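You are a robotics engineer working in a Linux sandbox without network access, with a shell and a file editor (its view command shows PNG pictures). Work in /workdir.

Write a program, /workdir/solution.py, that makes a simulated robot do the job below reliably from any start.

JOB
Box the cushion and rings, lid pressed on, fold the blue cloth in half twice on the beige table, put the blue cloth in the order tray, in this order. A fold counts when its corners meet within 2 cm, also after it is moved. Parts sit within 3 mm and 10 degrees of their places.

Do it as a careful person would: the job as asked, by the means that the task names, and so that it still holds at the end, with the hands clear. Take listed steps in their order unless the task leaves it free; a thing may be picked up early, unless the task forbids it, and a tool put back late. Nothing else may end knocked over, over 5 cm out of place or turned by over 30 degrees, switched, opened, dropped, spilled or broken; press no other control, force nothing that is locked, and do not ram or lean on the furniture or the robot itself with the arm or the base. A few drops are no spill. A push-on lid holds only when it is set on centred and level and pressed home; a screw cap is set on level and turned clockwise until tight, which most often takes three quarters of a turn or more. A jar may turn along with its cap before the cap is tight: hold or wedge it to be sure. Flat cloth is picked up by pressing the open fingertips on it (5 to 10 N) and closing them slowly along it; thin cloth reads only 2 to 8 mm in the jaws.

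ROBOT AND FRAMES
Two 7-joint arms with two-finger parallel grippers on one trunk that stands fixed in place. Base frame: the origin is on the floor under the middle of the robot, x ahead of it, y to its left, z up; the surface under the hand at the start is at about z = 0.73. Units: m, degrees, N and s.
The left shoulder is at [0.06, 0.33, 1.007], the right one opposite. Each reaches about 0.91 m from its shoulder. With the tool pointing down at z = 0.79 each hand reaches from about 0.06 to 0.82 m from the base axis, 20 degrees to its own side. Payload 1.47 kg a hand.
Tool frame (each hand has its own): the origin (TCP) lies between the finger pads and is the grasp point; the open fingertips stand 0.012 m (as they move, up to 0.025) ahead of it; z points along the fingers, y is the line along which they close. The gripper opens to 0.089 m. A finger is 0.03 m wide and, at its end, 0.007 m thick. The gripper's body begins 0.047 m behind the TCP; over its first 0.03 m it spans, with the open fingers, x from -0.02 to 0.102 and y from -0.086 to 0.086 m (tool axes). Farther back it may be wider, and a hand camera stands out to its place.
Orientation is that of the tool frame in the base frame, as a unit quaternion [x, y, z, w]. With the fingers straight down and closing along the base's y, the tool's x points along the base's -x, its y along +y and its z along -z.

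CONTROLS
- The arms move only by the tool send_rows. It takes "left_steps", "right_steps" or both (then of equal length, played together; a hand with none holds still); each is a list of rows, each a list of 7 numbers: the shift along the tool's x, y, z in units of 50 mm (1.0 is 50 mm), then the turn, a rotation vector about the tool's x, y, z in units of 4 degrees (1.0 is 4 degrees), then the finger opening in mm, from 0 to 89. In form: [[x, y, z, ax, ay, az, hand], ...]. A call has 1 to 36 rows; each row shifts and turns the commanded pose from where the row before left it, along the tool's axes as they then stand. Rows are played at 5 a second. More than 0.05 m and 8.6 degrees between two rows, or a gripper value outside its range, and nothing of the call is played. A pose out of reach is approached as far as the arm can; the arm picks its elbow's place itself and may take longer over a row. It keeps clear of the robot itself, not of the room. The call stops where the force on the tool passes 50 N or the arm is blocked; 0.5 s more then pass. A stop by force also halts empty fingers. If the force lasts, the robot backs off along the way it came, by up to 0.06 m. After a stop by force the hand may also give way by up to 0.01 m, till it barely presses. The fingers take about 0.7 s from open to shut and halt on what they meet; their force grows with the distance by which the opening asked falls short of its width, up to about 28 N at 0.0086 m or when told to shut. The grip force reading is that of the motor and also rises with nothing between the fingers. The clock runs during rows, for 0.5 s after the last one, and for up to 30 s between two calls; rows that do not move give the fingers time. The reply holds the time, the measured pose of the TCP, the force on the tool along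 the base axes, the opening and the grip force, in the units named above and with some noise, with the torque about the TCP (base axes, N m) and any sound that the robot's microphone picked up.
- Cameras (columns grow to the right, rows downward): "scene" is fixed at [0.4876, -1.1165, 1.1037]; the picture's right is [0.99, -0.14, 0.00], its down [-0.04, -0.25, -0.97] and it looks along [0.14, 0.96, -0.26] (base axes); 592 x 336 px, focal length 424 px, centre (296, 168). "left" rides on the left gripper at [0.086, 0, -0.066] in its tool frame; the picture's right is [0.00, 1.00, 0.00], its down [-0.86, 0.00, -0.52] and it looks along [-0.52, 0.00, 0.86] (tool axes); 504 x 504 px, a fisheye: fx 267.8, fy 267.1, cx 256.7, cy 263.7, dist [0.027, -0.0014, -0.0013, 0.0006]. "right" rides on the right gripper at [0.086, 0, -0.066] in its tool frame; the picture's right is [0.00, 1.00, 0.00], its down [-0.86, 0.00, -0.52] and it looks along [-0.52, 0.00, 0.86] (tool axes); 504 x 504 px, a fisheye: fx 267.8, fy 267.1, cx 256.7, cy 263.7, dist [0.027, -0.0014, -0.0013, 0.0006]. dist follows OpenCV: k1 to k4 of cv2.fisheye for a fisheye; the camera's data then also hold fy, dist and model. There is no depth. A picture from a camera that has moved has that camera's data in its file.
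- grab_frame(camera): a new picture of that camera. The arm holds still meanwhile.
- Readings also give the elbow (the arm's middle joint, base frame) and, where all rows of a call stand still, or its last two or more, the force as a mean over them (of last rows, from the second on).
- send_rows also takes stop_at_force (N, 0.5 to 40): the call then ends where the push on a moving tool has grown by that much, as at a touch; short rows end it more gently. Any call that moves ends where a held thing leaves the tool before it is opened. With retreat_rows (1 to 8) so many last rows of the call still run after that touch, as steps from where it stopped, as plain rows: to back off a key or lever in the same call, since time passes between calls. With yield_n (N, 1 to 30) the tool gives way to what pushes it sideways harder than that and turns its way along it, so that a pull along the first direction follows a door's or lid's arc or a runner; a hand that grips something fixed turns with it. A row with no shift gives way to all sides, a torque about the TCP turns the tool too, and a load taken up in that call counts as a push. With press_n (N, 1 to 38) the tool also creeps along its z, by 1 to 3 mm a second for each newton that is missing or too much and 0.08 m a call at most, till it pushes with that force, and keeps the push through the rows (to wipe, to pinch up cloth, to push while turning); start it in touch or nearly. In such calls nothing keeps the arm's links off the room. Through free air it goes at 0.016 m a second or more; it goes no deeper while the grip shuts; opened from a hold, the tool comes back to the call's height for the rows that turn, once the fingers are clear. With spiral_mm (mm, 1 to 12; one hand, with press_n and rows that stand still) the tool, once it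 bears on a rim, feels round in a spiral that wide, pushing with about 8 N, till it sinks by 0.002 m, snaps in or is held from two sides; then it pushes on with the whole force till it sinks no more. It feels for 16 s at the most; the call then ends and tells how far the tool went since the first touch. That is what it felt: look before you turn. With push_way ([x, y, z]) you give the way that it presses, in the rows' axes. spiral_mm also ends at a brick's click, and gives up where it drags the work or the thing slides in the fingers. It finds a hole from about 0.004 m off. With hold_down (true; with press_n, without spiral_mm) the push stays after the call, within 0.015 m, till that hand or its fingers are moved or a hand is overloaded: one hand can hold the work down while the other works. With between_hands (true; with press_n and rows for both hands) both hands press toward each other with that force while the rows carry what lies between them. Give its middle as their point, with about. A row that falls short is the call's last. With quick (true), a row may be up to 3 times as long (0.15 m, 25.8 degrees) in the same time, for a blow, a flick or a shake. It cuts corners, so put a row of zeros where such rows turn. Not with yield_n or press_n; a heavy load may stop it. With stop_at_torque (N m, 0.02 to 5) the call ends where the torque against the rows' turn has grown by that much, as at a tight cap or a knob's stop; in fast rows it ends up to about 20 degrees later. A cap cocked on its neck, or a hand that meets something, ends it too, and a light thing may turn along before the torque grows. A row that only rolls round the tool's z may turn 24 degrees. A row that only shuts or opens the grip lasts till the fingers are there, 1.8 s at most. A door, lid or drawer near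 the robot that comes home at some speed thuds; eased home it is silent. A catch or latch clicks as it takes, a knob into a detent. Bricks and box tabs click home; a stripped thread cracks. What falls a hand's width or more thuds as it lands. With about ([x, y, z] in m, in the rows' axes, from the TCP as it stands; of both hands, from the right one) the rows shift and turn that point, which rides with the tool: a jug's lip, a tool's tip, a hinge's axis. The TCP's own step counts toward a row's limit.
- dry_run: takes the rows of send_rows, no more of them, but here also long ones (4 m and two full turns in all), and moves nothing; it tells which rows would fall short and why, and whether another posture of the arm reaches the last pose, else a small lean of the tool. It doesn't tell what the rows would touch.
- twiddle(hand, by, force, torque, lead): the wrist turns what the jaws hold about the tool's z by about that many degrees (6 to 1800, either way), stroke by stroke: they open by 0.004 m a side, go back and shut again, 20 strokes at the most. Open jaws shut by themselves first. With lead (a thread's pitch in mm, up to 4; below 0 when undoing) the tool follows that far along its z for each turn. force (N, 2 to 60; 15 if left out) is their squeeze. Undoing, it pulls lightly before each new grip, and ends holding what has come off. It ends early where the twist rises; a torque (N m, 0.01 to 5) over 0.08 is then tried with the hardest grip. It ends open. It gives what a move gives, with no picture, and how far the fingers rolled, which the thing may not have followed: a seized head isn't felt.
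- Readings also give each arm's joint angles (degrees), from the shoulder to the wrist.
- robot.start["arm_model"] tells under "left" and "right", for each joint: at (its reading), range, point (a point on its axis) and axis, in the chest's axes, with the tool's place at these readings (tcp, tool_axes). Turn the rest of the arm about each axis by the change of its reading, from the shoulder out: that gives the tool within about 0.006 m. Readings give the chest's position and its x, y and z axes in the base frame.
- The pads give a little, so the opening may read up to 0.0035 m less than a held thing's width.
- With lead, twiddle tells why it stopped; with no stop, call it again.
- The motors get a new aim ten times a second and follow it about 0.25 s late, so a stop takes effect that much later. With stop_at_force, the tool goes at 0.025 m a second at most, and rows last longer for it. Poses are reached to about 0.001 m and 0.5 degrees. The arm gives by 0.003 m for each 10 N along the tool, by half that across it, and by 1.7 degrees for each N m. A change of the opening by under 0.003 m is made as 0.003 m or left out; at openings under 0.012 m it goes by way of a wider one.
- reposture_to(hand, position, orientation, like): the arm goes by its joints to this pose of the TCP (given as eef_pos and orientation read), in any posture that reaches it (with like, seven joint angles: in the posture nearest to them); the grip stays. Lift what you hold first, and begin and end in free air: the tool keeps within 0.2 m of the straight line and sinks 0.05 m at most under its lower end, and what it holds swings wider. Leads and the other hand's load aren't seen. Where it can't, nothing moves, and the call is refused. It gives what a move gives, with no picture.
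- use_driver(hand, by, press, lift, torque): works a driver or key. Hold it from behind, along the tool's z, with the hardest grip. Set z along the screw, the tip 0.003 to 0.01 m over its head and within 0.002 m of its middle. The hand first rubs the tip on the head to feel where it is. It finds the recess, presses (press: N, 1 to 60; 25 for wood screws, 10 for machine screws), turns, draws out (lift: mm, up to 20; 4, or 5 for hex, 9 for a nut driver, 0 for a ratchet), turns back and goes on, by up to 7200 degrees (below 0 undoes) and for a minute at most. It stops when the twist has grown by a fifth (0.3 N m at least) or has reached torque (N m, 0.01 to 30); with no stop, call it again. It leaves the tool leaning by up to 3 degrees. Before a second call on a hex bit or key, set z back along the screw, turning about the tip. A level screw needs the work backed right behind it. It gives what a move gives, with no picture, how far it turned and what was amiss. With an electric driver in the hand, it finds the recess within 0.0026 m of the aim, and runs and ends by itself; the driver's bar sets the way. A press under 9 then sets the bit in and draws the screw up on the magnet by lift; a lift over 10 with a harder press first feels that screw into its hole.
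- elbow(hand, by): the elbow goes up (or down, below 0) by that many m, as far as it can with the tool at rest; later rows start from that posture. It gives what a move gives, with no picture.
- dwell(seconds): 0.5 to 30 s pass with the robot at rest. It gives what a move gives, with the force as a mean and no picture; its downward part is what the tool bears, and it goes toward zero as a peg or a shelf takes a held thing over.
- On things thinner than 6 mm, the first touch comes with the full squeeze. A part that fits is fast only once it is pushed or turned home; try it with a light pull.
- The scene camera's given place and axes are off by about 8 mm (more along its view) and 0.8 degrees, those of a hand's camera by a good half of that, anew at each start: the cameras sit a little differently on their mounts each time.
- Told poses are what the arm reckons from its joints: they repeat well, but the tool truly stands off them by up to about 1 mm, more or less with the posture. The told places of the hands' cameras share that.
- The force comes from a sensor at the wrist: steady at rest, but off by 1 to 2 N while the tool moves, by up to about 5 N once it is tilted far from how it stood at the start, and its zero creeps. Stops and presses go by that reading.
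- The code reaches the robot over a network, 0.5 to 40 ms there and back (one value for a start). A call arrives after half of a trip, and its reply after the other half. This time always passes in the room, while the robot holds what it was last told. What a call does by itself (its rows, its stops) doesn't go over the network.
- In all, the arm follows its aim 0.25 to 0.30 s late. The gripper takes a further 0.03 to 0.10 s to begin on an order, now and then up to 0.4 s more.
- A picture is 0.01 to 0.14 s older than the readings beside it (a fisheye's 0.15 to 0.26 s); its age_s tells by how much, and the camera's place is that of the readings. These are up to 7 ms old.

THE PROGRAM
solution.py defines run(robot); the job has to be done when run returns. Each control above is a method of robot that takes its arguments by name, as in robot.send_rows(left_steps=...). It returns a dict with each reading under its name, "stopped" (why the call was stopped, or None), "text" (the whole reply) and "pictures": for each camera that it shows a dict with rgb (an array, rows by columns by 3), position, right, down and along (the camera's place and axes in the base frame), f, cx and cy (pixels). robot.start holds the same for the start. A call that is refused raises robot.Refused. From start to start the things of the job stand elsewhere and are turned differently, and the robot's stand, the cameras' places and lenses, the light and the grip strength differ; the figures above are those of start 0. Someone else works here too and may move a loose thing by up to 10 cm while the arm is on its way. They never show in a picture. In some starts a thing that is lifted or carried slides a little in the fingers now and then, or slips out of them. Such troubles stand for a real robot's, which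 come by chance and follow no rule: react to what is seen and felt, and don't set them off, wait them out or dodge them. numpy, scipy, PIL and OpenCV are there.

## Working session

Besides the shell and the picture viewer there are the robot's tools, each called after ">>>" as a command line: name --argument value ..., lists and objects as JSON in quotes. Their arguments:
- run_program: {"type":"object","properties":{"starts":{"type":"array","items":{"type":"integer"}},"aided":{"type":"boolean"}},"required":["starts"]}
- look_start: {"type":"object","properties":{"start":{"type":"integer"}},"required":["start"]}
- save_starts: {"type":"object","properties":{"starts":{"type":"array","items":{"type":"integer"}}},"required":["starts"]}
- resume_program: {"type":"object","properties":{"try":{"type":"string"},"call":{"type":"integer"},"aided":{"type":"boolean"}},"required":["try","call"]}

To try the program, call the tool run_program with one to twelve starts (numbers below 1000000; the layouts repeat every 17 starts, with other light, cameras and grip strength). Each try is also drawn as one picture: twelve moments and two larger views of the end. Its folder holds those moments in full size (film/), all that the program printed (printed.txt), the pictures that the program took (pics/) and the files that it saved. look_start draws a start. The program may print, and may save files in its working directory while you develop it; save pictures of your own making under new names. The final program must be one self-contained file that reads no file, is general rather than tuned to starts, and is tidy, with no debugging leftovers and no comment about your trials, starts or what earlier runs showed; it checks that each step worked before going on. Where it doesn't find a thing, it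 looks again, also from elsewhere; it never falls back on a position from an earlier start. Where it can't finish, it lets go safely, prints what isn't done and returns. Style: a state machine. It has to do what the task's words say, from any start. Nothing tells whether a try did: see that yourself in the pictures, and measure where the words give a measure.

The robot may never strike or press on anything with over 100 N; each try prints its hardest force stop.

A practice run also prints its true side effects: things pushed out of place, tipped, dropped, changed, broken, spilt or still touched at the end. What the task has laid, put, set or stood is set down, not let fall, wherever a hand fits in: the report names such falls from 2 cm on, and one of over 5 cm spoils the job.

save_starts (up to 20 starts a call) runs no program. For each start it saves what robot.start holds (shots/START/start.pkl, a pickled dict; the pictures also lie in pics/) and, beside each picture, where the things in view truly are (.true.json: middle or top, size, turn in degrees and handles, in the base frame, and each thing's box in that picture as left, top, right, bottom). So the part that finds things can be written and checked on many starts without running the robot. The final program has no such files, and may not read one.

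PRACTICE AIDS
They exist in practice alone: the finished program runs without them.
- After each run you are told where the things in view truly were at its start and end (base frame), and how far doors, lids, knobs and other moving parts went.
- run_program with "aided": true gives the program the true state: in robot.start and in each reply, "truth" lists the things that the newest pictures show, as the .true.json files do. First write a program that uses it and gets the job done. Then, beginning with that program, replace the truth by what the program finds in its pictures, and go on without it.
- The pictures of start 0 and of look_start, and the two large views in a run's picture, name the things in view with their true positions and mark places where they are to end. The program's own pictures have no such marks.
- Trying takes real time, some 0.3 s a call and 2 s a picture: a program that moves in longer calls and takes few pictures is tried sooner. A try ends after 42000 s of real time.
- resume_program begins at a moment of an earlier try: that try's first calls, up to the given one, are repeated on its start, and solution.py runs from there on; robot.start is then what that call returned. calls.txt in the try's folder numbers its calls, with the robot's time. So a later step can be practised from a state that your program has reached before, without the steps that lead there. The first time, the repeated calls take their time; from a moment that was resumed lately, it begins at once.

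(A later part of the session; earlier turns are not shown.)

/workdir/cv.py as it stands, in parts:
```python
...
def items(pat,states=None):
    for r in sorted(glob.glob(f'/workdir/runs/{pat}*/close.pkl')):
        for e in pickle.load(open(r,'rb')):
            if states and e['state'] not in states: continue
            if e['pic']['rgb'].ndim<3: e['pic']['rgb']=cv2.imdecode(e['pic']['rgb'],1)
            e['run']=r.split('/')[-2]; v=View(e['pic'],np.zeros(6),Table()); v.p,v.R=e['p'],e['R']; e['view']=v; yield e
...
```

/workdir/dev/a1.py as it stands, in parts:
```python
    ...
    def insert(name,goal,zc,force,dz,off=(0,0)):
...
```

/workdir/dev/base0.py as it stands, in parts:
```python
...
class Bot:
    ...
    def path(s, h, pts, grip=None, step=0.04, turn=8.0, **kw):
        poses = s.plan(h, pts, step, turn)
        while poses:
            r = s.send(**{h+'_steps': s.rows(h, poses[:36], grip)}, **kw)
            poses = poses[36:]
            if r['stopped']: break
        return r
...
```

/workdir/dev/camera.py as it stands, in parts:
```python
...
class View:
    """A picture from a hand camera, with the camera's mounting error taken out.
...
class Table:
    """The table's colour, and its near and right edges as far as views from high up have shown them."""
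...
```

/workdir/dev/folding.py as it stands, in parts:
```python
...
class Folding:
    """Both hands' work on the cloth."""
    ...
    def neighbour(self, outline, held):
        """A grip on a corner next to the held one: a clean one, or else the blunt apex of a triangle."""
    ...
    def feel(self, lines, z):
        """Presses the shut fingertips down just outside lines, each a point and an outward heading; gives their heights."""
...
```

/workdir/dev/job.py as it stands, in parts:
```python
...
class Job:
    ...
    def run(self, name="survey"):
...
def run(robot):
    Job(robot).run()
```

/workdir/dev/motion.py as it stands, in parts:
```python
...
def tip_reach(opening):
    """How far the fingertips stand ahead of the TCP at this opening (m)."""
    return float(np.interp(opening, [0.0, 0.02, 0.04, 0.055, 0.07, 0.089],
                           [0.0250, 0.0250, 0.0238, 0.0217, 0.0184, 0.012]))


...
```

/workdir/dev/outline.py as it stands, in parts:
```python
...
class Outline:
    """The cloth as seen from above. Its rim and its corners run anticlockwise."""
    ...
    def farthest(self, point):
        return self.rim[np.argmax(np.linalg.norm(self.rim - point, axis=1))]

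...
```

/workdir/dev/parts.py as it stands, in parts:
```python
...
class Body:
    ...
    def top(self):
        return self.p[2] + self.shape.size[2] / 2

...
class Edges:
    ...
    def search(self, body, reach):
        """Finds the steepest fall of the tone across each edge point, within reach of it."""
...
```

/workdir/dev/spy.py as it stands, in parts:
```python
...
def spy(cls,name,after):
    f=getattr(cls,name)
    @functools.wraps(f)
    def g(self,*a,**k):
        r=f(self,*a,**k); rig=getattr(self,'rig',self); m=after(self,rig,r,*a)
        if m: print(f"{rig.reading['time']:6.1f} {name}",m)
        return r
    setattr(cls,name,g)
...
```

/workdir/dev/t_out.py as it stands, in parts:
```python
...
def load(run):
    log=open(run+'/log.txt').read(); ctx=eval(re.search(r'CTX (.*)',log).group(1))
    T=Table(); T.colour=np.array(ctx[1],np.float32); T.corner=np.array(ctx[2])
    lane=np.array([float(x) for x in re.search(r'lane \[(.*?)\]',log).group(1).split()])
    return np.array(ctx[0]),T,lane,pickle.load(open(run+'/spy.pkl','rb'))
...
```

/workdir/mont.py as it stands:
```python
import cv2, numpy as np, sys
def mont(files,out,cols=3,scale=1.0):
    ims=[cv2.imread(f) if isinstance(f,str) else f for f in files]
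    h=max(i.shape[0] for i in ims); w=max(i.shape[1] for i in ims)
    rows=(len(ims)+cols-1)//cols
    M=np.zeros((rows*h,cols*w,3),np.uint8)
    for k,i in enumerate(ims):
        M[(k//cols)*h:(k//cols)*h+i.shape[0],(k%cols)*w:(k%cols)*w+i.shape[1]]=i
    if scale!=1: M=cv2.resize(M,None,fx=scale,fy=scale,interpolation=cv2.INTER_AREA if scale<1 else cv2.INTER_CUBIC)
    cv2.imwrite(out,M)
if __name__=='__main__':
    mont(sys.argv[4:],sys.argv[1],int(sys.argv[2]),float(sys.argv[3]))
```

```bash
cd /workdir; cat fe.py | head -30; cat > fe2.py <<'E'
import pickle,glob,numpy as np,sys,itertools
from collections import defaultdict
for tag in sys.argv[2:]:
  R=[]
  for f in sorted(glob.glob(f'runs/{sys.argv[1]}_*/feel.pkl')):
    G=defaultdict(list)
    for e in pickle.load(open(f,'rb')):
        if e['tag']==tag: G[e['t'],e['h']].append(e)
    for k,es in G.items():
        def sp(C,n): return max(np.linalg.norm((a-b)[:n]) for a,b in itertools.combinations(C,2))*1000 if len(C)>1 else 999
        C=es[-1]['C']; s=f"{f.split('start')[1][:3]} XY {sp(es[0]['C'],2):3.0f}>{sp(C,2):3.0f} 3D {sp(C,3):3.0f} "
        s+=' '.join('%d,%d'%tuple(np.round(d*1000)) for d in es[-1]['D']).ljust(26)
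        for e in es: s+=f" |{e['d']} "+' '.join(f'{t}:{z*1000:.1f}' for t,z in zip(e['ts'],e['z']) if t>0)
        R.append((sp(C,2),s))
  print(tag); [print(s) for _,s in sorted(R)]
E
python3 fe2.py 129 square tray
```

```text
import pickle,glob,sys,numpy as np,collections
T=collections.defaultdict(list)
for f in sorted(sum((glob.glob(f'runs/{n}_*/feel.pkl') for n in sys.argv[1:]),[])):
    for e in pickle.load(open(f,'rb')):
        D=e['D']*1000
        for t,z in zip(e['ts'],e['z']):
            if t<=0: continue
            if e['d']==0:
                import itertools
                def n(m): return max([k for k in range(1,len(D)+1) for s in itertools.combinations(range(len(D)),k) if D[list(s)].max(0).sum()/2**.5<t+m],default=0)
            else:
                def n(m): return int((D[:,int(e['d']>0)]<t+m).sum())
            if n(-3)==n(1.5): T[e['tag'],n(0)].append(z*1000)
for k in sorted(T): print(k,len(T[k]),np.round(np.percentile(T[k],[0,5,25,50,75,95,100]),1))
square
106 XY  12> 12 3D  12 6,7 0,5 4,12 9,2           |-45 14:4.3 19:4.5 |45 14:4.2 19:4.5 |0 40:4.5 20:4.0 16:3.6
106 XY  13> 13 3D  13 11,7 2,3 15,1 5,7          |-45 14:4.0 19:4.5 |45 14:4.3 19:4.7 |0 40:4.6 20:4.2 16:3.4
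111 XY  13> 13 3D  14 1,9 2,8 3,6 12,0           |-45 14:4.4 19:4.6 |45 14:4.2 19:4.5 |0 40:4.4 20:4.1 16:3.4
112 XY  15> 14 3D  14 1,3 4,5 3,2 15,3           |-45 14:3.7 19:3.6 |45 14:4.1 19:4.5 |0 40:4.7 20:4.1 16:3.4
115 XY  15> 17 3D  17 17,0 2,9 4,5 18,12         |-45 14:4.3 19:5.1 |45 14:4.3 19:5.0 |0 40:5.0 20:3.3 16:2.2
112 XY  17> 18 3D  18 1,-1 1,4 12,13 10,2        |-45 14:1.3 19:1.7 |45 14:1.8 19:1.9 |0 40:1.7 20:1.3 16:1.1
113 XY  20> 18 3D  18 1,8 16,0 4,1 -1,7          |-45 14:3.4 19:4.2 |45 14:4.2 19:4.6 |0 40:4.8 20:3.7 16:3.0
108 XY  21> 21 3D  21 4,17 4,0 15,-1 2,7         |-45 14:3.5 19:4.5 |45 14:4.1 19:4.4 |0 40:4.6 20:3.6 16:3.1
111 XY  21> 21 3D  21 0,5 7,0 10,18 12,-3        |-45 14:5.5 19:5.8 |45 14:3.8 19:4.8 |0 40:5.6 20:4.1 16:3.0
113 XY  25> 23 3D  23 1,17 2,16 19,1 7,18        |-45 14:3.3 19:4.2 |45 14:1.7 19:4.0 |0 40:4.5 20:2.7 16:1.9
115 XY  23> 24 3D  24 -2,13 19,12 3,0 22,10      |-45 14:3.1 19:3.4 |45 14:4.0 19:4.5 |0 40:4.6 20:2.8 16:2.5
109 XY  26> 27 3D  30 2,14 0,9 5,15 27,6         |-45 14:3.5 19:4.4 |45 14:3.6 19:4.3 |0 40:4.5 20:2.9 16:2.4
110 XY  29> 28 3D  28 4,10 14,1 16,13 0,25       |-45 14:3.7 19:4.7 |45 14:3.7 19:4.7 |0 40:4.8 20:3.0 16:2.3
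113 XY  31> 30 3D  31 15,6 3,-1 5,5 29,14        |-45 14:2.9 19:4.7 |45 14:4.3 19:5.0 |0 40:5.3 20:3.0 16:2.9
114 XY  30> 33 3D  33 4,6 6,19 0,23 23,0         |-45 14:3.3 19:3.2 |45 14:2.8 19:3.4 |0 40:4.3 20:1.6 16:1.0
110 XY  35> 34 3D  39 7,12 1,8 6,1 32,-5         |-45 14:3.5 19:3.8 |45 14:4.3 19:4.3 |0 40:4.4 20:3.1 16:2.8
tray
106 XY  19> 16 3D  16 3,-3 3,3 2,-2 17,-5        |0 16:3.2 20:3.8 40:4.4 |-45 14:3.5 19:4.3 |45 14:4.3 19:4.6
111 XY  18> 18 3D  18 20,0 4,9 14,9 3,-4         |0 16:1.7 20:3.1 40:4.8 |-45 14:3.4 19:4.6 |45 14:4.4 19:4.6
115 XY  20> 20 3D  20 23,4 7,3 25,-4 7,-3        |0 16:3.2 20:4.2 40:5.1 |-45 14:4.0 19:4.5 |45 14:5.2 19:4.9
114 XY  22> 22 3D  23 6,12 -1,13 15,-3 1,6       |0 16:2.7 20:3.6 40:4.8 |-45 14:4.1 19:4.6 |45 14:4.2 19:4.5
115 XY  22> 23 3D  23 17,4 23,5 0,3 16,-5        |0 16:2.3 20:3.1 40:4.6 |-45 14:1.7 19:3.8 |45 14:4.1 19:4.4
108 XY  23> 24 3D  24 3,6 1,-2 1,6 22,-5         |0 16:2.9 20:3.5 40:4.6 |-45 14:3.6 19:3.7 |45 14:4.5 19:4.5
110 XY  24> 24 3D  24 2,6 15,-5 10,0 23,-5       |0 16:3.1 20:3.5 40:4.9 |-45 14:3.5 19:3.7 |45 14:4.6 19:4.9
106 XY  25> 25 3D  25 7,-3 1,14 20,-3 2,-1       |0 16:3.0 20:3.6 40:4.8 |-45 14:3.8 19:4.2 |45 14:4.3 19:4.6
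110 XY  28> 28 3D  28 5,-5 2,2 9,-1 29,-6        |0 16:2.7 20:3.1 40:4.2 |-45 14:3.3 19:3.4 |45 14:4.0 19:4.1
113 XY  37> 37 3D  37 14,-3 9,-2 35,15 2,-2      |0 16:3.1 20:3.3 40:5.1 |-45 14:3.2 19:3.4 |45 14:4.4 19:4.9
```

```bash
cd /workdir; cat > sg.py <<'E'
import re,glob,sys
R=[]
for f in sum((glob.glob(f'runs/{n}_*/log.txt') for n in sys.argv[1:]),[]):
    L=open(f).read().split('\n'); st=None; prev=None
    for l in L:
        if re.fullmatch('[a-z][a-z ]+',l): prev,st=st,l
        elif prev=='first fold' and st=='size up' and (m:=re.search(r'cover ([\d.]+) true (\[.*?\]) quad (\[.*?\]) flaw (\d+)',l)):
            t=sorted(eval(m[2])); q=eval(m[3])
            if t[1]<100: R.append((t[1],f"{t[1]}:{max(q[0],q[2])},{min(q[0],q[2])},{max(q[1],q[3])},{min(q[1],q[3])},f{m[4]}"))
print(*[s for _,s in sorted(R)],sep='  ')
E
python3 sg.py 129; python3 sg.py 121 105; for d in runs/129_*; do grep -A4 "^inspect" $d/log.txt | grep -E "stairs tray l 0|trouble|shot" | cut -c1-70; done; cat opt.py; python3 opt.py 129
```

```text
5:160,156,320,316,f5  7:157,148,319,314,f5  7:158,157,318,314,f5  10:158,150,318,311,f7  10:158,150,320,309,f7  15:156,154,318,316,f6  16:157,151,317,315,f5  17:157,145,325,318,f7  17:159,153,319,316,f6  17:159,155,318,317,f6  18:157,152,321,320,f9  18:157,156,320,313,f5  18:160,151,317,313,f5  19:153,151,320,310,f7  19:157,151,321,309,f8  19:157,157,318,315,f4  19:158,155,319,317,f5  20:154,154,321,305,f5  20:156,152,319,316,f9  20:157,152,317,316,f7  26:156,153,318,312,f7  27:156,135,327,313,f18  28:151,149,322,316,f9  33:156,150,318,315,f7  43:148,146,319,318,f8  70:143,142,320,312,f23
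6:156,155,319,311,f7  6:157,156,318,307,f5  8:157,157,317,314,f7  9:156,155,317,315,f5  9:158,153,322,311,f8  11:156,155,319,317,f6  11:159,156,320,317,f6  12:157,154,319,311,f6  13:157,153,320,315,f7  14:156,156,323,306,f7  14:157,156,320,319,f4  16:157,155,324,306,f7  16:158,146,320,319,f7  16:159,148,317,312,f9  17:158,157,323,311,f7  19:156,152,320,316,f7  19:156,154,318,316,f6  19:159,154,320,318,f4  20:160,137,320,312,f5  21:158,145,317,304,f13  22:157,153,322,322,f8  22:161,154,317,315,f4  22:161,156,316,312,f9  24:167,166,321,315,f6  24:168,161,323,309,f11  25:157,155,320,318,f5  29:159,156,322,319,f7  33:158,151,322,312,f9  41:161,154,324,314,f13  41:172,148,329,307,f13  42:165,160,325,310,f10  55:166,159,324,303,f9
       stairs tray l 0 ref 2.8 0:0.0 16:3.0 20:3.6 40:4.8 true [3, 0, 
       stairs tray l 0 ref 3.1 0:0.0 16:3.2 20:3.8 40:4.4 true [0, 5, 
       stairs tray l 0 ref 3.4 0:0.0 16:2.9 20:3.5 40:4.6 true [6, 0, 
  trouble: AGAIN
       stairs tray l 0 ref 3.6 0:0.0 16:2.7 20:3.1 40:4.2 true [1, 3, 
       stairs tray l 0 ref 3.2 0:0.0 16:3.1 20:3.5 40:4.9 true [5, 8, 
  trouble: AGAIN
       stairs tray l 0 ref 3.1 0:0.0 16:1.7 20:3.1 40:4.8 true [15, 1,
  trouble: AGAIN
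  trouble: AGAIN
       stairs tray l 0 ref 3.3 0:0.0 16:3.1 20:3.3 40:5.1 true [9, 37,
  trouble: AGAIN
       stairs tray l 0 ref 2.8 0:0.0 16:2.7 20:3.6 40:4.8 true [14, 9,
       stairs tray l 0 ref 3.5 0:0.0 16:2.3 20:3.1 40:4.6 true [15, 20
       stairs tray l 0 ref 3.4 0:0.0 16:3.2 20:4.2 40:5.1 true [18, 16
import re,glob,sys,numpy as np,itertools
B=[];Fi=[]
for f in sorted(sum((glob.glob(f'runs/{n}_*/log.txt') for n in sys.argv[1:]),[])):
    b=None
    for l in open(f):
        if m:=re.search(r'delive (before|final) +(\S+ \S+ \S+)',l):
            P=np.array([[0,0,0]]+[list(map(int,q.split(','))) for q in m.group(2).split()],float)
            if m.group(1)=='before': b=P
            elif b is not None: B.append(b);Fi.append(P);b=None
B,Fi=np.array(B),np.array(Fi); np.set_printoptions(precision=1,suppress=True,linewidth=150)
for n,X in (('before',B),('final',Fi),('shift',Fi-B)): print(n,X.mean(0)[1:].ravel(),'sd',X.std(0)[1:].ravel())
def spread(X,d=2): return np.linalg.norm((X[:,:,None]-X[:,None])[...,:d],axis=3).max((1,2))
R=[]
for ds,de,dy,dn in itertools.product(range(-4,13,2),range(-14,7,2),range(-6,9,2),range(-6,7,2)):
    S=np.array([[0,0,0],[-ds,dn,0],[de,dy+dn,0],[de-ds,dy,0]]); a,b=spread(B+S),spread(Fi+S); R.append((np.minimum(np.maximum(a-2,b),26).mean(),ds,de,dy,dn,np.sort(a).round(),np.sort(b).round(),np.sort(spread(Fi+S,3)).round()))
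R.sort(key=lambda r:r[0])
for r in R[:3]: print(*r,sep=' ')
before [-0.1 -2.2  2.1 -1.9 -6.1  9.3  9.8 -9.8 10.1] sd [ 8.   7.1  1.8  6.7  7.1  3.6 11.6  9.9  4.5]
final [ 1.   1.1  2.6  1.6  2.9  9.2 15.5 -2.6  9.9] sd [ 7.8  6.4  2.   7.3  6.8  4.8 12.   7.9  5.7]
shift [ 1.1  3.3  0.5  3.4  9.  -0.1  5.7  7.2 -0.2] sd [4.  3.8 2.1 4.9 7.2 3.4 7.6 7.1 4.6]
18.967639032184348 10 -12 4 -6 [ 9. 11. 14. 16. 17. 19. 19. 20. 21. 22. 22. 24. 28. 28. 37. 38.] [ 9. 10. 11. 13. 14. 16. 17. 17. 18. 18. 20. 21. 25. 28. 34. 36.] [11. 11. 16. 16. 17. 18. 20. 20. 20. 20. 21. 21. 28. 28. 37. 38.]
18.972635078272987 10 -10 4 -6 [ 8. 11. 12. 16. 16. 17. 19. 21. 21. 21. 22. 24. 28. 28. 35. 36.] [ 9. 11. 12. 13. 13. 17. 17. 18. 18. 18. 18. 19. 23. 28. 32. 34.] [12. 13. 15. 16. 18. 18. 19. 20. 20. 20. 20. 21. 26. 28. 35. 36.]
19.011051895782238 8 -12 4 -6 [ 8.  9. 12. 15. 16. 19. 20. 20. 21. 21. 22. 23. 26. 29. 35. 36.] [ 9. 11. 11. 13. 15. 16. 17. 17. 17. 20. 20. 21. 25. 29. 32. 34.] [11. 11. 15. 17. 17. 18. 19. 20. 20. 20. 21. 23. 28. 29. 35. 36.]
```

```bash
cd /workdir; for d in runs/129_*; do awk '/STRIP /{if(!f)print; f=1} /STRIPEND/{f=0}' $d/log.txt | sed 's/ *STRIP //; s/ //g' | tr '\n' ' '; done; echo; cat f1f.py; python3 f1f.py 129 | head -40 | cut -c1-250
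```

```text
[8,1,12][-3,9,8] [-2,5,3][16,-14,-6] [-3,0,12][12,4,-1] [9,-11,7][-3,-8,12] [34,12,9][3,1,0] [24,37,4][-4,3,8] [6,-2,6][-12,-1,13] [17,6,2][-17,25,15] [25,6,11][-1,3,6] [-10,-15,6][4,-4,1] [7,3,13][-4,5,5] [4,-2,5][-9,-15,0] [1,0,1][2,-1,5] [5,1,2][9,-11,-9] [0,-1,1][14,-4,6] [-2,0,7][17,-11,7] [-11,9,-5][4,9,12] [6,1,1][-6,-2,4] [3,-7,4][4,-8,11] [4,-7,0][-4,-5,4] [2,-3,10][-20,-4,3] [5,-6,2][-1,-4,4] [10,6,14][2,-13,-3] [-16,10,-3][22,-11,7] 
import pickle,glob,sys,numpy as np
mm=lambda v:','.join(map(str,(np.atleast_1d(v)*1000).round().astype(int)))
for f in sorted(sum((glob.glob(f'runs/{n}_*/rec.pkl') for n in sys.argv[1:]),[])):
    R=[r for r in pickle.load(open(f,'rb')) if r['state']=='first_fold']
    idx=[i for i,r in enumerate(R) if r['tag']=='before']+[len(R)]
    for a,b in zip(idx,idx[1:]):
        S=R[a:b]; T={}
        for r in S: T.setdefault(r['tag'],[]).append(r)
        if len(T.get('ironed',[]))<2: continue
        C0=S[0]['C']; land=T['landed'][0]; pin=T['pinched'][0]
        for (i,j),h in zip(S[0]['pairs'],('right','left')):
            o=lambda r:mm((r['C'][j]-r['C'][i])[:2]).ljust(8)+'s'+mm(r['C'][i,0]-C0[i,0]).ljust(4)
            print(f"{f[5:8]}_{f.split('start')[1][:3].strip('/')}{h[0]}".ljust(9),'pinch',mm(pin['C'][j]-pin['tips'][h]).ljust(11),'land',mm(land['C'][j]-land['tips'][h]).ljust(11),'tip',mm((land['tips'][h]-land['C'][i])[:2]).ljust(7),'|',o(T['dropped'][0]),'|',o(T['ironed'][0]),'|',o(T['ironed'][1]))Traceback (most recent call last):
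  File "/workdir/f1f.py", line 10, in <module>
    C0=S[0]['C']; land=T['landed'][0]; pin=T['pinched'][0]
                       ~^^^^^^^^^^
KeyError: 'landed'
```

```bash
cd /workdir; cat cv.py | head -20; grep -n "pics" dev/spy.py | cut -c1-250; ls -la runs/129_start117/*.pkl; cat dev/t_out.py | cut -c1-200 | head -12; cat dev/mkctx.py | cut -c1-200 | head -12
```

```text
# usage: cv.py PATTERN states cols scale [mark]
import sys,glob,pickle,numpy as np,cv2
exec(open('/workdir/dev/motion.py').read()); exec(open('/workdir/dev/camera.py').read())
from mont import mont
def items(pat,states=None):
    for r in sorted(glob.glob(f'/workdir/runs/{pat}*/close.pkl')):
        for e in pickle.load(open(r,'rb')):
            if states and e['state'] not in states: continue
            if e['pic']['rgb'].ndim<3: e['pic']['rgb']=cv2.imdecode(e['pic']['rgb'],1)
            e['run']=r.split('/')[-2]; v=View(e['pic'],np.zeros(6),Table()); v.p,v.R=e['p'],e['R']; e['view']=v; yield e
if __name__=='__main__':
    L=[]
    for e in items(sys.argv[1],sys.argv[2].split(',')):
        v=e['view']; im=v.rgb[...,::-1].copy()
        c=v.project(at(e['guess'],e['z'])); x,y=int(c[0]),int(c[1])
        if e['C'] is not None:
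            for q in v.project(np.array(e['C'])): cv2.circle(im,(int(round(q[0])),int(round(q[1]))),1,(0,0,255),-1)
        x=np.clip(x,90,414);y=np.clip(y,70,394)
        im=cv2.resize(im[y-70:y+110,x-90:x+90],None,fx=2,fy=2,interpolation=cv2.INTER_CUBIC)
        cv2.putText(im,e['run'][-2:]+e['hand'][0]+' %d'%e['t'],(5,20),0,0.6,(0,255,255),2); L.append(im)
5:T0=time.time(); SPY={'pics':[]}
28:    SPY['pics'].append((rig.reading['time'],a[0],r,rig.frame.get('truth'),{k:v for k,v in rig.reading.items() if k not in('pictures','truth','text')}))
-rw-r--r-- 1 agent agent 5396199 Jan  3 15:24 runs/129_start117/close.pkl
-rw-r--r-- 1 agent agent     789 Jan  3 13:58 runs/129_start117/feel.pkl
-rw-r--r-- 1 agent agent    1976 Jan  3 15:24 runs/129_start117/rec.pkl
-rw-r--r-- 1 agent agent 4882817 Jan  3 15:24 runs/129_start117/spy.pkl
-rw-r--r-- 1 agent agent 1626316 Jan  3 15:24 runs/129_start117/spya.pkl
import sys,pickle,glob,re
sys.path.insert(0,'/workdir')
import numpy as np, cv2
src=''.join(open(f'/workdir/dev/{n}.py').read() for n in 'motion camera parts outline'.split()); exec(src)
def load(run):
    log=open(run+'/log.txt').read(); ctx=eval(re.search(r'CTX (.*)',log).group(1))
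    T=Table(); T.colour=np.array(ctx[1],np.float32); T.corner=np.array(ctx[2])
    lane=np.array([float(x) for x in re.search(r'lane \[(.*?)\]',log).group(1).split()])
    return np.array(ctx[0]),T,lane,pickle.load(open(run+'/spy.pkl','rb'))
if __name__=='__main__':
  for run in sys.argv[1:]:
    mount,T,lane,P=load(run)
import sys,glob,re,json,numpy as np
D={}
for r in sorted(glob.glob(f'/workdir/runs/{sys.argv[1]}/log.txt')):
    log=open(r).read(); m=re.search(r'CTX (.*)',log); l=re.search(r'lane \[(.*?)\] tray \[(.*?)\] \[(.*?)\] (\S+)',log)
    if m and l:
        f=lambda s:[float(x) for x in s.split()]
        D[0]=(eval(m.group(1)),f(l.group(1)),f(l.group(2)),f(l.group(3)),float(l.group(4)),(lambda k:[*np.array(f(k.group(1)))/1000,*np.radians(f(k.group(2)))] if k else None)(re.search(r'left mount \
open('/workdir/dev/ctx.py','w').write('CTX='+repr(D)+'''
def restore(robot):
    sys.stdout=open('log.txt','w',1)
    job=Job(robot); cell,F=job.cell,job.folding
    c,lane,tm,th,ty,lm=CTX[0]
```

```bash
cd /workdir; cat > op.py <<'E'
import sys,pickle,glob,re
sys.path.insert(0,'/workdir')
import numpy as np, cv2
exec(''.join(open(f'/workdir/dev/{n}.py').read() for n in 'motion camera parts outline cell boxing folding'.split()))
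from multiprocessing import Pool
def one(run):
    log=open(run+'/log.txt').read(); ctx=eval(re.search(r'CTX (.*)',log).group(1))
    T=Table(); T.colour=np.array(ctx[1],np.float32); T.corner=np.array(ctx[2])
    lane=np.array([float(x) for x in re.search(r'lane \[(.*?)\]',log).group(1).split()])
    P=pickle.load(open(run+'/spy.pkl','rb')); P=P['pics'] if isinstance(P,dict) else P
    st=None; out=[]; L=log.split('\n'); w=None
    for i,l in enumerate(L):
        if re.fullmatch('[a-z][a-z ]+',l): prev,st=st,l
        elif m:=re.search(r'pinch l ([\d.]+)mm (\d+)N',l): w=m.groups()
        elif st=='open' and (m:=re.match(r' *([\d.]+) observe top(\d+)',l)):
            e=min(P,key=lambda e:abs(e[0]-float(m[1]))); pic=dict(e[2])
            if np.ndim(pic['rgb'])<3: pic['rgb']=cv2.imdecode(np.frombuffer(pic['rgb'],np.uint8),1)
            v=View(pic,np.array(ctx[0]),T,T.colour); o=Outline(v,lane+(0.16,0))
            t=[t for t in e[3] if 'own_corners' in t]
            if not t or not o.found: continue
            C=np.array(t[0]['own_corners']); r=e[4]
            held=(np.array(r['left_eef_pos'])+tip_reach(0)*Rotation.from_quat(r['left_orientation']).as_matrix()[:,2])[:2]
            out.append(dict(run=run[-3:],top=int(m[2]),prev=prev,o=o.__dict__,C=C,held=held,w=w,next=L[i+1].strip()[:22]))
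    return out
if __name__=='__main__':
    R=sum(Pool(6).map(one,sorted(glob.glob(f'runs/{sys.argv[1]}_*'))),[]); pickle.dump(R,open('v/op.pkl','wb')); print(len(R))
E
time python3 op.py 129
cat > op2.py <<'E'
from op import *
R=pickle.load(open('v/op.pkl','rb')); G={}
for e in R:
    o=Outline.__new__(Outline); o.__dict__=e['o']; d=np.sort(np.linalg.norm(e['C'][:,:2]-e['held'],axis=1)); n=(d<0.055).sum()
    tail=o.farthest(e['held']); L=np.linalg.norm(tail-e['held']); nb=Folding.neighbour(None,o,e['held'])
    ok='' if nb is None else 'N' if (np.linalg.norm(e['C'][:,:2]-nb.xy,axis=1)<0.05).sum()==1 else 'n'
    G.setdefault((e['prev'],n),[]).append((int(L*1000),ok,int(o.cover*100)))
for k in sorted(G): print(k,len(G[k]),*[f'{a}{b}' for a,b,c in sorted(G[k])])
E
python3 op2.py
```

```text
244
('draw out', np.int64(0)) 21 160 268 284 285 285 286 286 287 288N 290n 292n 294 294 297 298 298 299 311n 315 318 323
('draw out', np.int64(1)) 113 197 218 221 224 241 267 272 278 279 281 283n 288 289 290 290N 293N 294 295 296 296n 297 297n 300 301n 302 304 308N 310 310 312 312N 313 313N 315 316 316 317 317 318 318 318 319 323 323 323 324 324 324n 326 326 326 327n 328 329 329 329 330 330 330 331 332 334 334N 335 337 337 340 342 343 344 346 350 353 354 355 355 356 358 359 360 360 360 362 363 363 367 367 367 368 368 370 371 372 372 375 383 384 384 385 386 387 387 388 389 390 390 390 390 394 394 401 404 404
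('draw out', np.int64(2)) 44 192 213 259 262N 263 267 269n 271 274 276 278 278N 279 281 289 289 289 290 291n 293 293 293 293N 294 294n 295 296 298 299 299 299 300 301 304 304 304n 304n 306 306 307 309 310n 311 312n
('draw out', np.int64(3)) 4 209 211 213 267
('open', np.int64(1)) 62 314 321N 325N 325N 326N 329N 331N 332N 334n 337n 341N 343n 343n 344 344 345N 345n 347N 349N 350 350N 352N 353n 355N 357N 360N 361 361 361n 362N 363 364n 365n 367 370 373 375N 376N 377 381N 382N 382N 383N 386N 387n 388N 389N 390N 391N 391N 393N 395N 395N 395N 398N 399n 402N 404N 407N 409 414N 416N
real	0m14.317s
user	0m24.181s
sys	0m2.315s
```

```bash
cd /workdir; cat > op3.py <<'E'
from op import *
from mont import mont
R=pickle.load(open('v/op.pkl','rb')); F=[]
for e in R:
    o=Outline.__new__(Outline); o.__dict__=e['o']; d=np.sort(np.linalg.norm(e['C'][:,:2]-e['held'],axis=1)); n=(d<0.055).sum()
    L=np.linalg.norm(o.farthest(e['held'])-e['held'])
    if e['prev']=='draw out' and n==1 and 0.26<L<0.335 and not (e['run']=='117' and e['top']>38):
        im=cv2.imread(f"runs/129_start{e['run']}/top{e['top']:02d}.png")[20:440,60:470]; cv2.putText(im,f"{e['run']}.{e['top']} L{L*1000:.0f}",(5,410),0,1.1,(0,90,0),3); F.append((L,im))
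F.sort(key=lambda f:f[0]); print(len(F)); mont([f[1] for f in F[-50:]],'v/a.png',10,0.39)
E
python3 op3.py
```

```text
47
```

View /workdir/v/a.png

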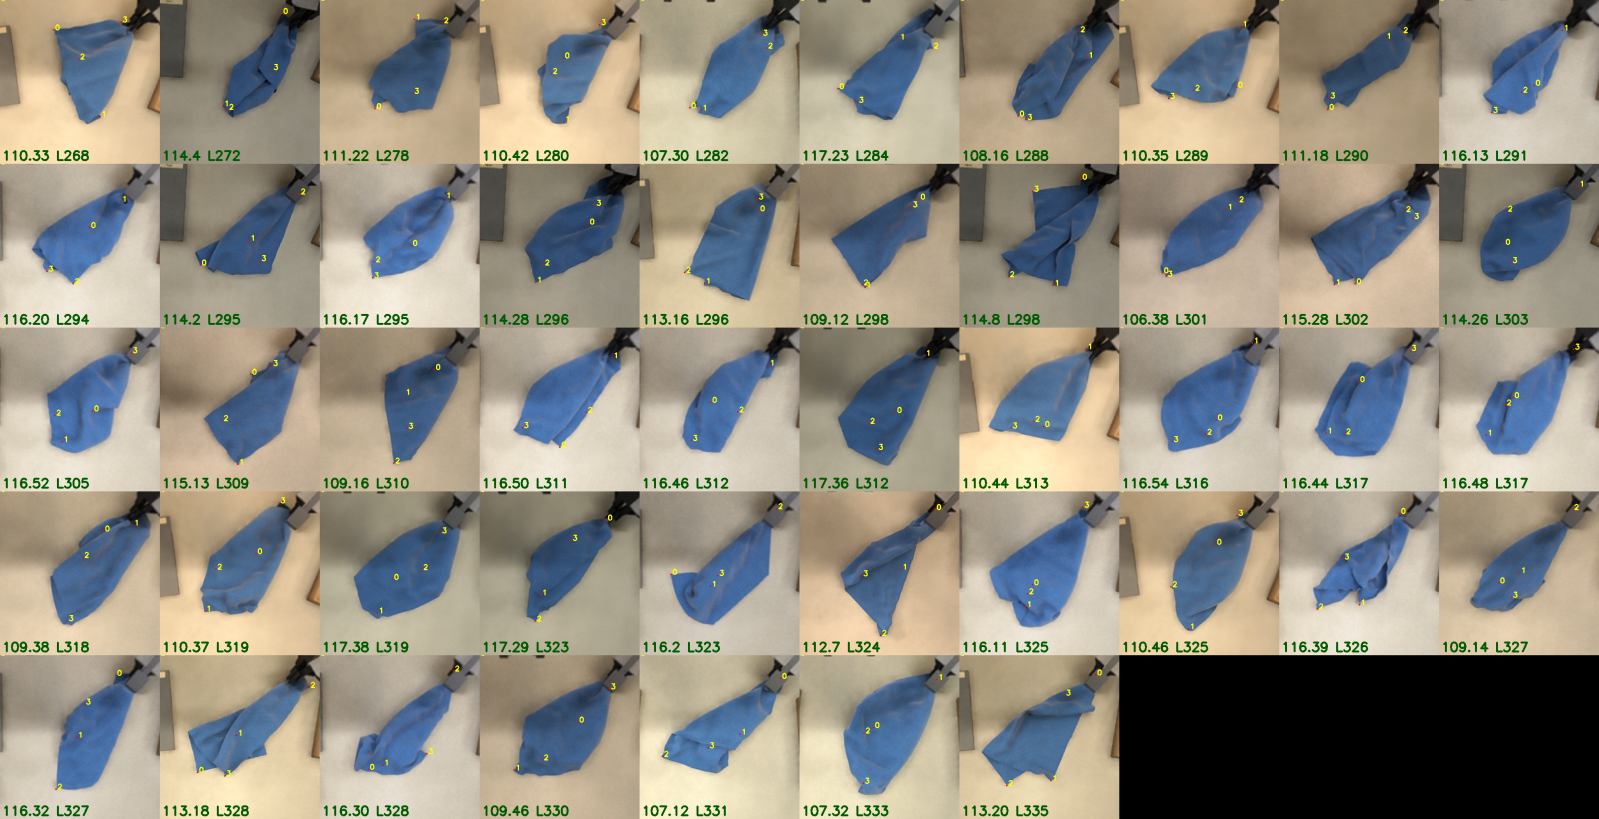

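```bash
cd /workdir; cat > tp.py <<'E'
import re,glob,cv2,sys
from mont import mont
F=[]
for f in sorted(glob.glob(f'runs/{sys.argv[1]}_*/log.txt')):
    n=0; L=open(f).read().split('\n')
    for i,l in enumerate(L):
        if m:=re.search(r'observe top(\d+)',l): n=int(m[1])
        if l=='inspect':
            im=cv2.imread(f.replace('log.txt',f'top{n+1:02d}.png'))[60:420,80:440]; x=[re.search(r'XY (\d+)',q)[1] for q in L[i-3:i+3] if 'final' in q]
            cv2.putText(im,f.split('start')[1][:3]+f' {x}',(5,25),0,0.9,(0,255,0),2); F.append(im)
mont(F,'v/a.png',6,0.7)
E
python3 tp.py 129
```

```text
(no output)
```

View /workdir/v/a.png

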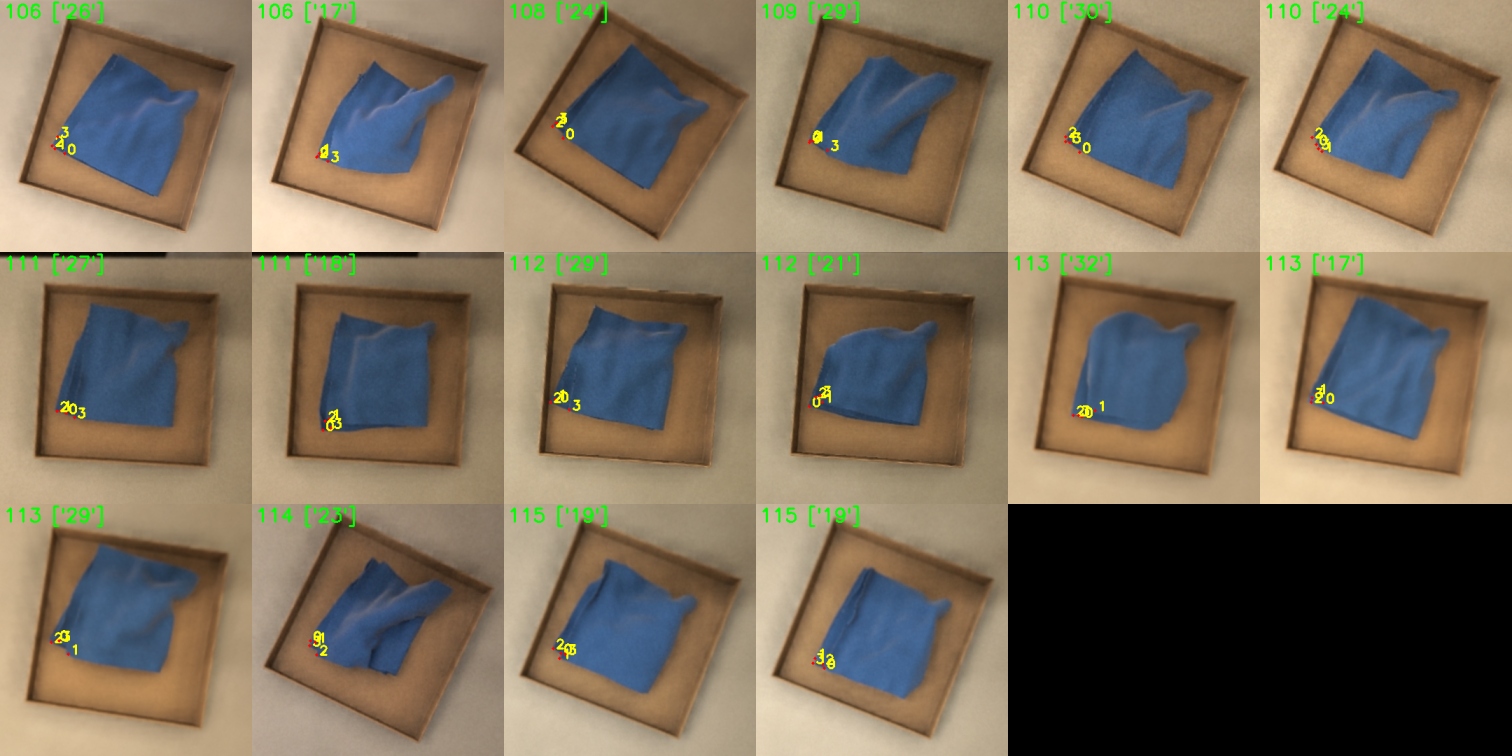

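```bash
cd /workdir; for s in 106 109 111 115; do echo == $s; sed '/^lane/q' runs/129_start$s/log.txt | grep -B3 trouble | cut -c1-150; done; cat > bm.py <<'E'
import pickle,glob,re,sys,numpy as np
for run in sorted(glob.glob(f'runs/{sys.argv[1]}_*')):
    P=pickle.load(open(run+'/spy.pkl','rb')); P=P['pics'] if isinstance(P,dict) else P; last={}
    ev=[];t=0
    for l in open(run+'/log.txt'):
        if m:=re.match(r' *([\d.]+) ',l): t=float(m[1])
        elif re.fullmatch('[a-z][a-z ]+\n',l): ev.append((t,l.strip()))
    for e in P:
        for o in e[3] or []:
            if re.search('board|tray|mat|plate',o['name']):
                p=np.array(o.get('middle',o.get('top')))[:2]; n=o['name']
                if n in last and np.linalg.norm(p-last[n][1])>0.005: print(run[-3:],n,((p-last[n][1])*1000).round(),int(last[n][0]),int(e[0]),[s for t,s in ev if last[n][0]-0.5<=t<e[0]-0.5 and s!='size up'][-6:])
                last[n]=(e[0],p)
E
python3 bm.py 129
```

```text
== 106
 119.0 measure ring [ 0.4829 -0.1425  0.7487] yaw -43.0 tilt 0.6 sup 1.00 err [-0.1 -0.5 -1.3] -0.0 truetilt 0
 126.9 shut w 0.008 F 28.1
 129.3 send {'stopped in row 10 (right hand)': 'the held thing left the tool; the commanded pose is now the measured one'} stopped in row 10 (right ha
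  trouble: stopped in row 10 (right hand): the held thing left the tool; the commanded pose is now the measured one
--
 196.8 measure lid [ 0.6232 -0.0885  0.745 ] yaw 65.1 tilt 0.1 sup 1.00 err [ 0.2 -0.5 -0. ] 0.1 truetilt 0
 204.0 shut w 0.0432 F 27.5
 206.4 send {'stopped in row 10 (right hand)': 'the held thing left the tool; the commanded pose is now the measured one'} stopped in row 10 (right ha
  trouble: stopped in row 10 (right hand): the held thing left the tool; the commanded pose is now the measured one
lid
 210.2 measure lid [ 0.5841 -0.1352  0.7452] yaw 38.4 tilt 0.2 sup 1.00 err [ 0.1 -0.2  0.2] 0.4 truetilt 0
  trouble: the lid is no longer in its place
== 109
  48.4 measure cushion [ 0.5291 -0.2846  0.7469] yaw 18.7 tilt 5.8 sup 0.96 err [ 0.1  0.4 -0.1] -0.3 truetilt 6
  55.0 shut w 0.0369 F 19.9
  57.3 send {'stopped in row 11 (right hand)': 'the held thing left the tool; the commanded pose is now the measured one'} stopped in row 11 (right ha
  trouble: stopped in row 11 (right hand): the held thing left the tool; the commanded pose is now the measured one
== 111
  65.7 sink short 1.4 off [0.9 0.2] stop True
  73.5 measure cushion [ 0.5633 -0.3737  0.7577] yaw 171.5 tilt 22.7 sup 0.96 err [-0.7 -0.7 -0.3] -0.5 truetilt 23
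  73.5 find_box box [ 0.5617 -0.3764  0.7503] yaw 171.5 tilt 22.7 sup 0.00 err [-4.3 -0.4 12.3] -4.5 truetilt 0
  trouble: the cushion is not seated
== 115
 159.7 measure lid [ 0.2668 -0.2527  0.753 ] yaw 86.2 tilt 10.4 sup 1.00 err [0.8 0.3 0. ] 0.2 truetilt 12
 167.3 shut w 0.0432 F 27.2
 169.8 send {'stopped in row 10 (right hand)': 'the held thing left the tool; the commanded pose is now the measured one'} stopped in row 10 (right ha
  trouble: stopped in row 10 (right hand): the held thing left the tool; the commanded pose is now the measured one
--
 176.7 measure lid [ 0.3523 -0.2117  0.7587] yaw 62.3 tilt 4.7 sup 1.00 err [0.3 0.3 0.7] 0.3 truetilt 5
 183.8 shut w 0.0432 F 27.3
 186.3 send {'stopped in row 11 (right hand)': 'the held thing left the tool; the commanded pose is now the measured one'} stopped in row 11 (right ha
  trouble: stopped in row 11 (right hand): the held thing left the tool; the commanded pose is now the measured oneTraceback (most recent call last):
  File "/workdir/bm.py", line 11, in <module>
    p=np.array(o.get('middle',o.get('top')))[:2]; n=o['name']
      ~~~~~~~~~~~~~~~~~~~~~~~~~~~~~~~~~~~~~~^^^^
IndexError: too many indices for array: array is 0-dimensional, but 1 were indexed
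```

```bash
cd /workdir; python3 - <<'E'
import pickle
P=pickle.load(open('runs/129_start117/spy.pkl','rb')); P=P['pics'] if isinstance(P,dict) else P
for o in P[-1][3]: print(o['name'],list(o)[:8])
E
```

```text
ring box ['name', 'centre', 'size', 'yaw', 'tilt', 'foot_top_z']
ring box lid ['name', 'centre', 'size', 'yaw', 'tilt', 'foot_top_z']
blue cloth ['name', 'centre', 'corners', 'top_z', 'own_corners', 'lies_open']
beige table ['name', 'top', 'size', 'yaw']
order tray ['name', 'top', 'size', 'yaw']
order tray ['name', 'centre', 'size', 'yaw', 'tilt', 'foot_top_z']
grey work board ['name', 'centre', 'size', 'yaw', 'tilt', 'foot_top_z']
```

```bash
cd /workdir; sed -i "s/if re.search('board|tray|mat|plate',o\['name'\]):/if re.search('board|tray',o['name']) and 'centre' in o:/; s/o.get('middle',o.get('top'))/o['centre']/" bm.py; python3 bm.py 129; python3 bm.py 121
```

```text
110 grey work board [-3. -9.] 329 376 ['smooth']
113 grey work board [ 3. -7.] 326 364 ['turn out']
113 grey work board [ 1. -6.] 411 461 ['turn out']
113 grey work board [ -5. -18.] 1217 1263 ['smooth']
115 grey work board [-3. -5.] 261 299 ['open']
116 grey work board [ 1. -6.] 1160 1193 ['draw out']
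102 grey work board [ -6. -14.] 1315 1361 ['smooth']
t96 grey work board [  4. -10.] 333 369 ['turn out']
t97 grey work board [ -7. -11.] 764 808 ['smooth']
t97 grey work board [-2. -5.] 892 937 []
```

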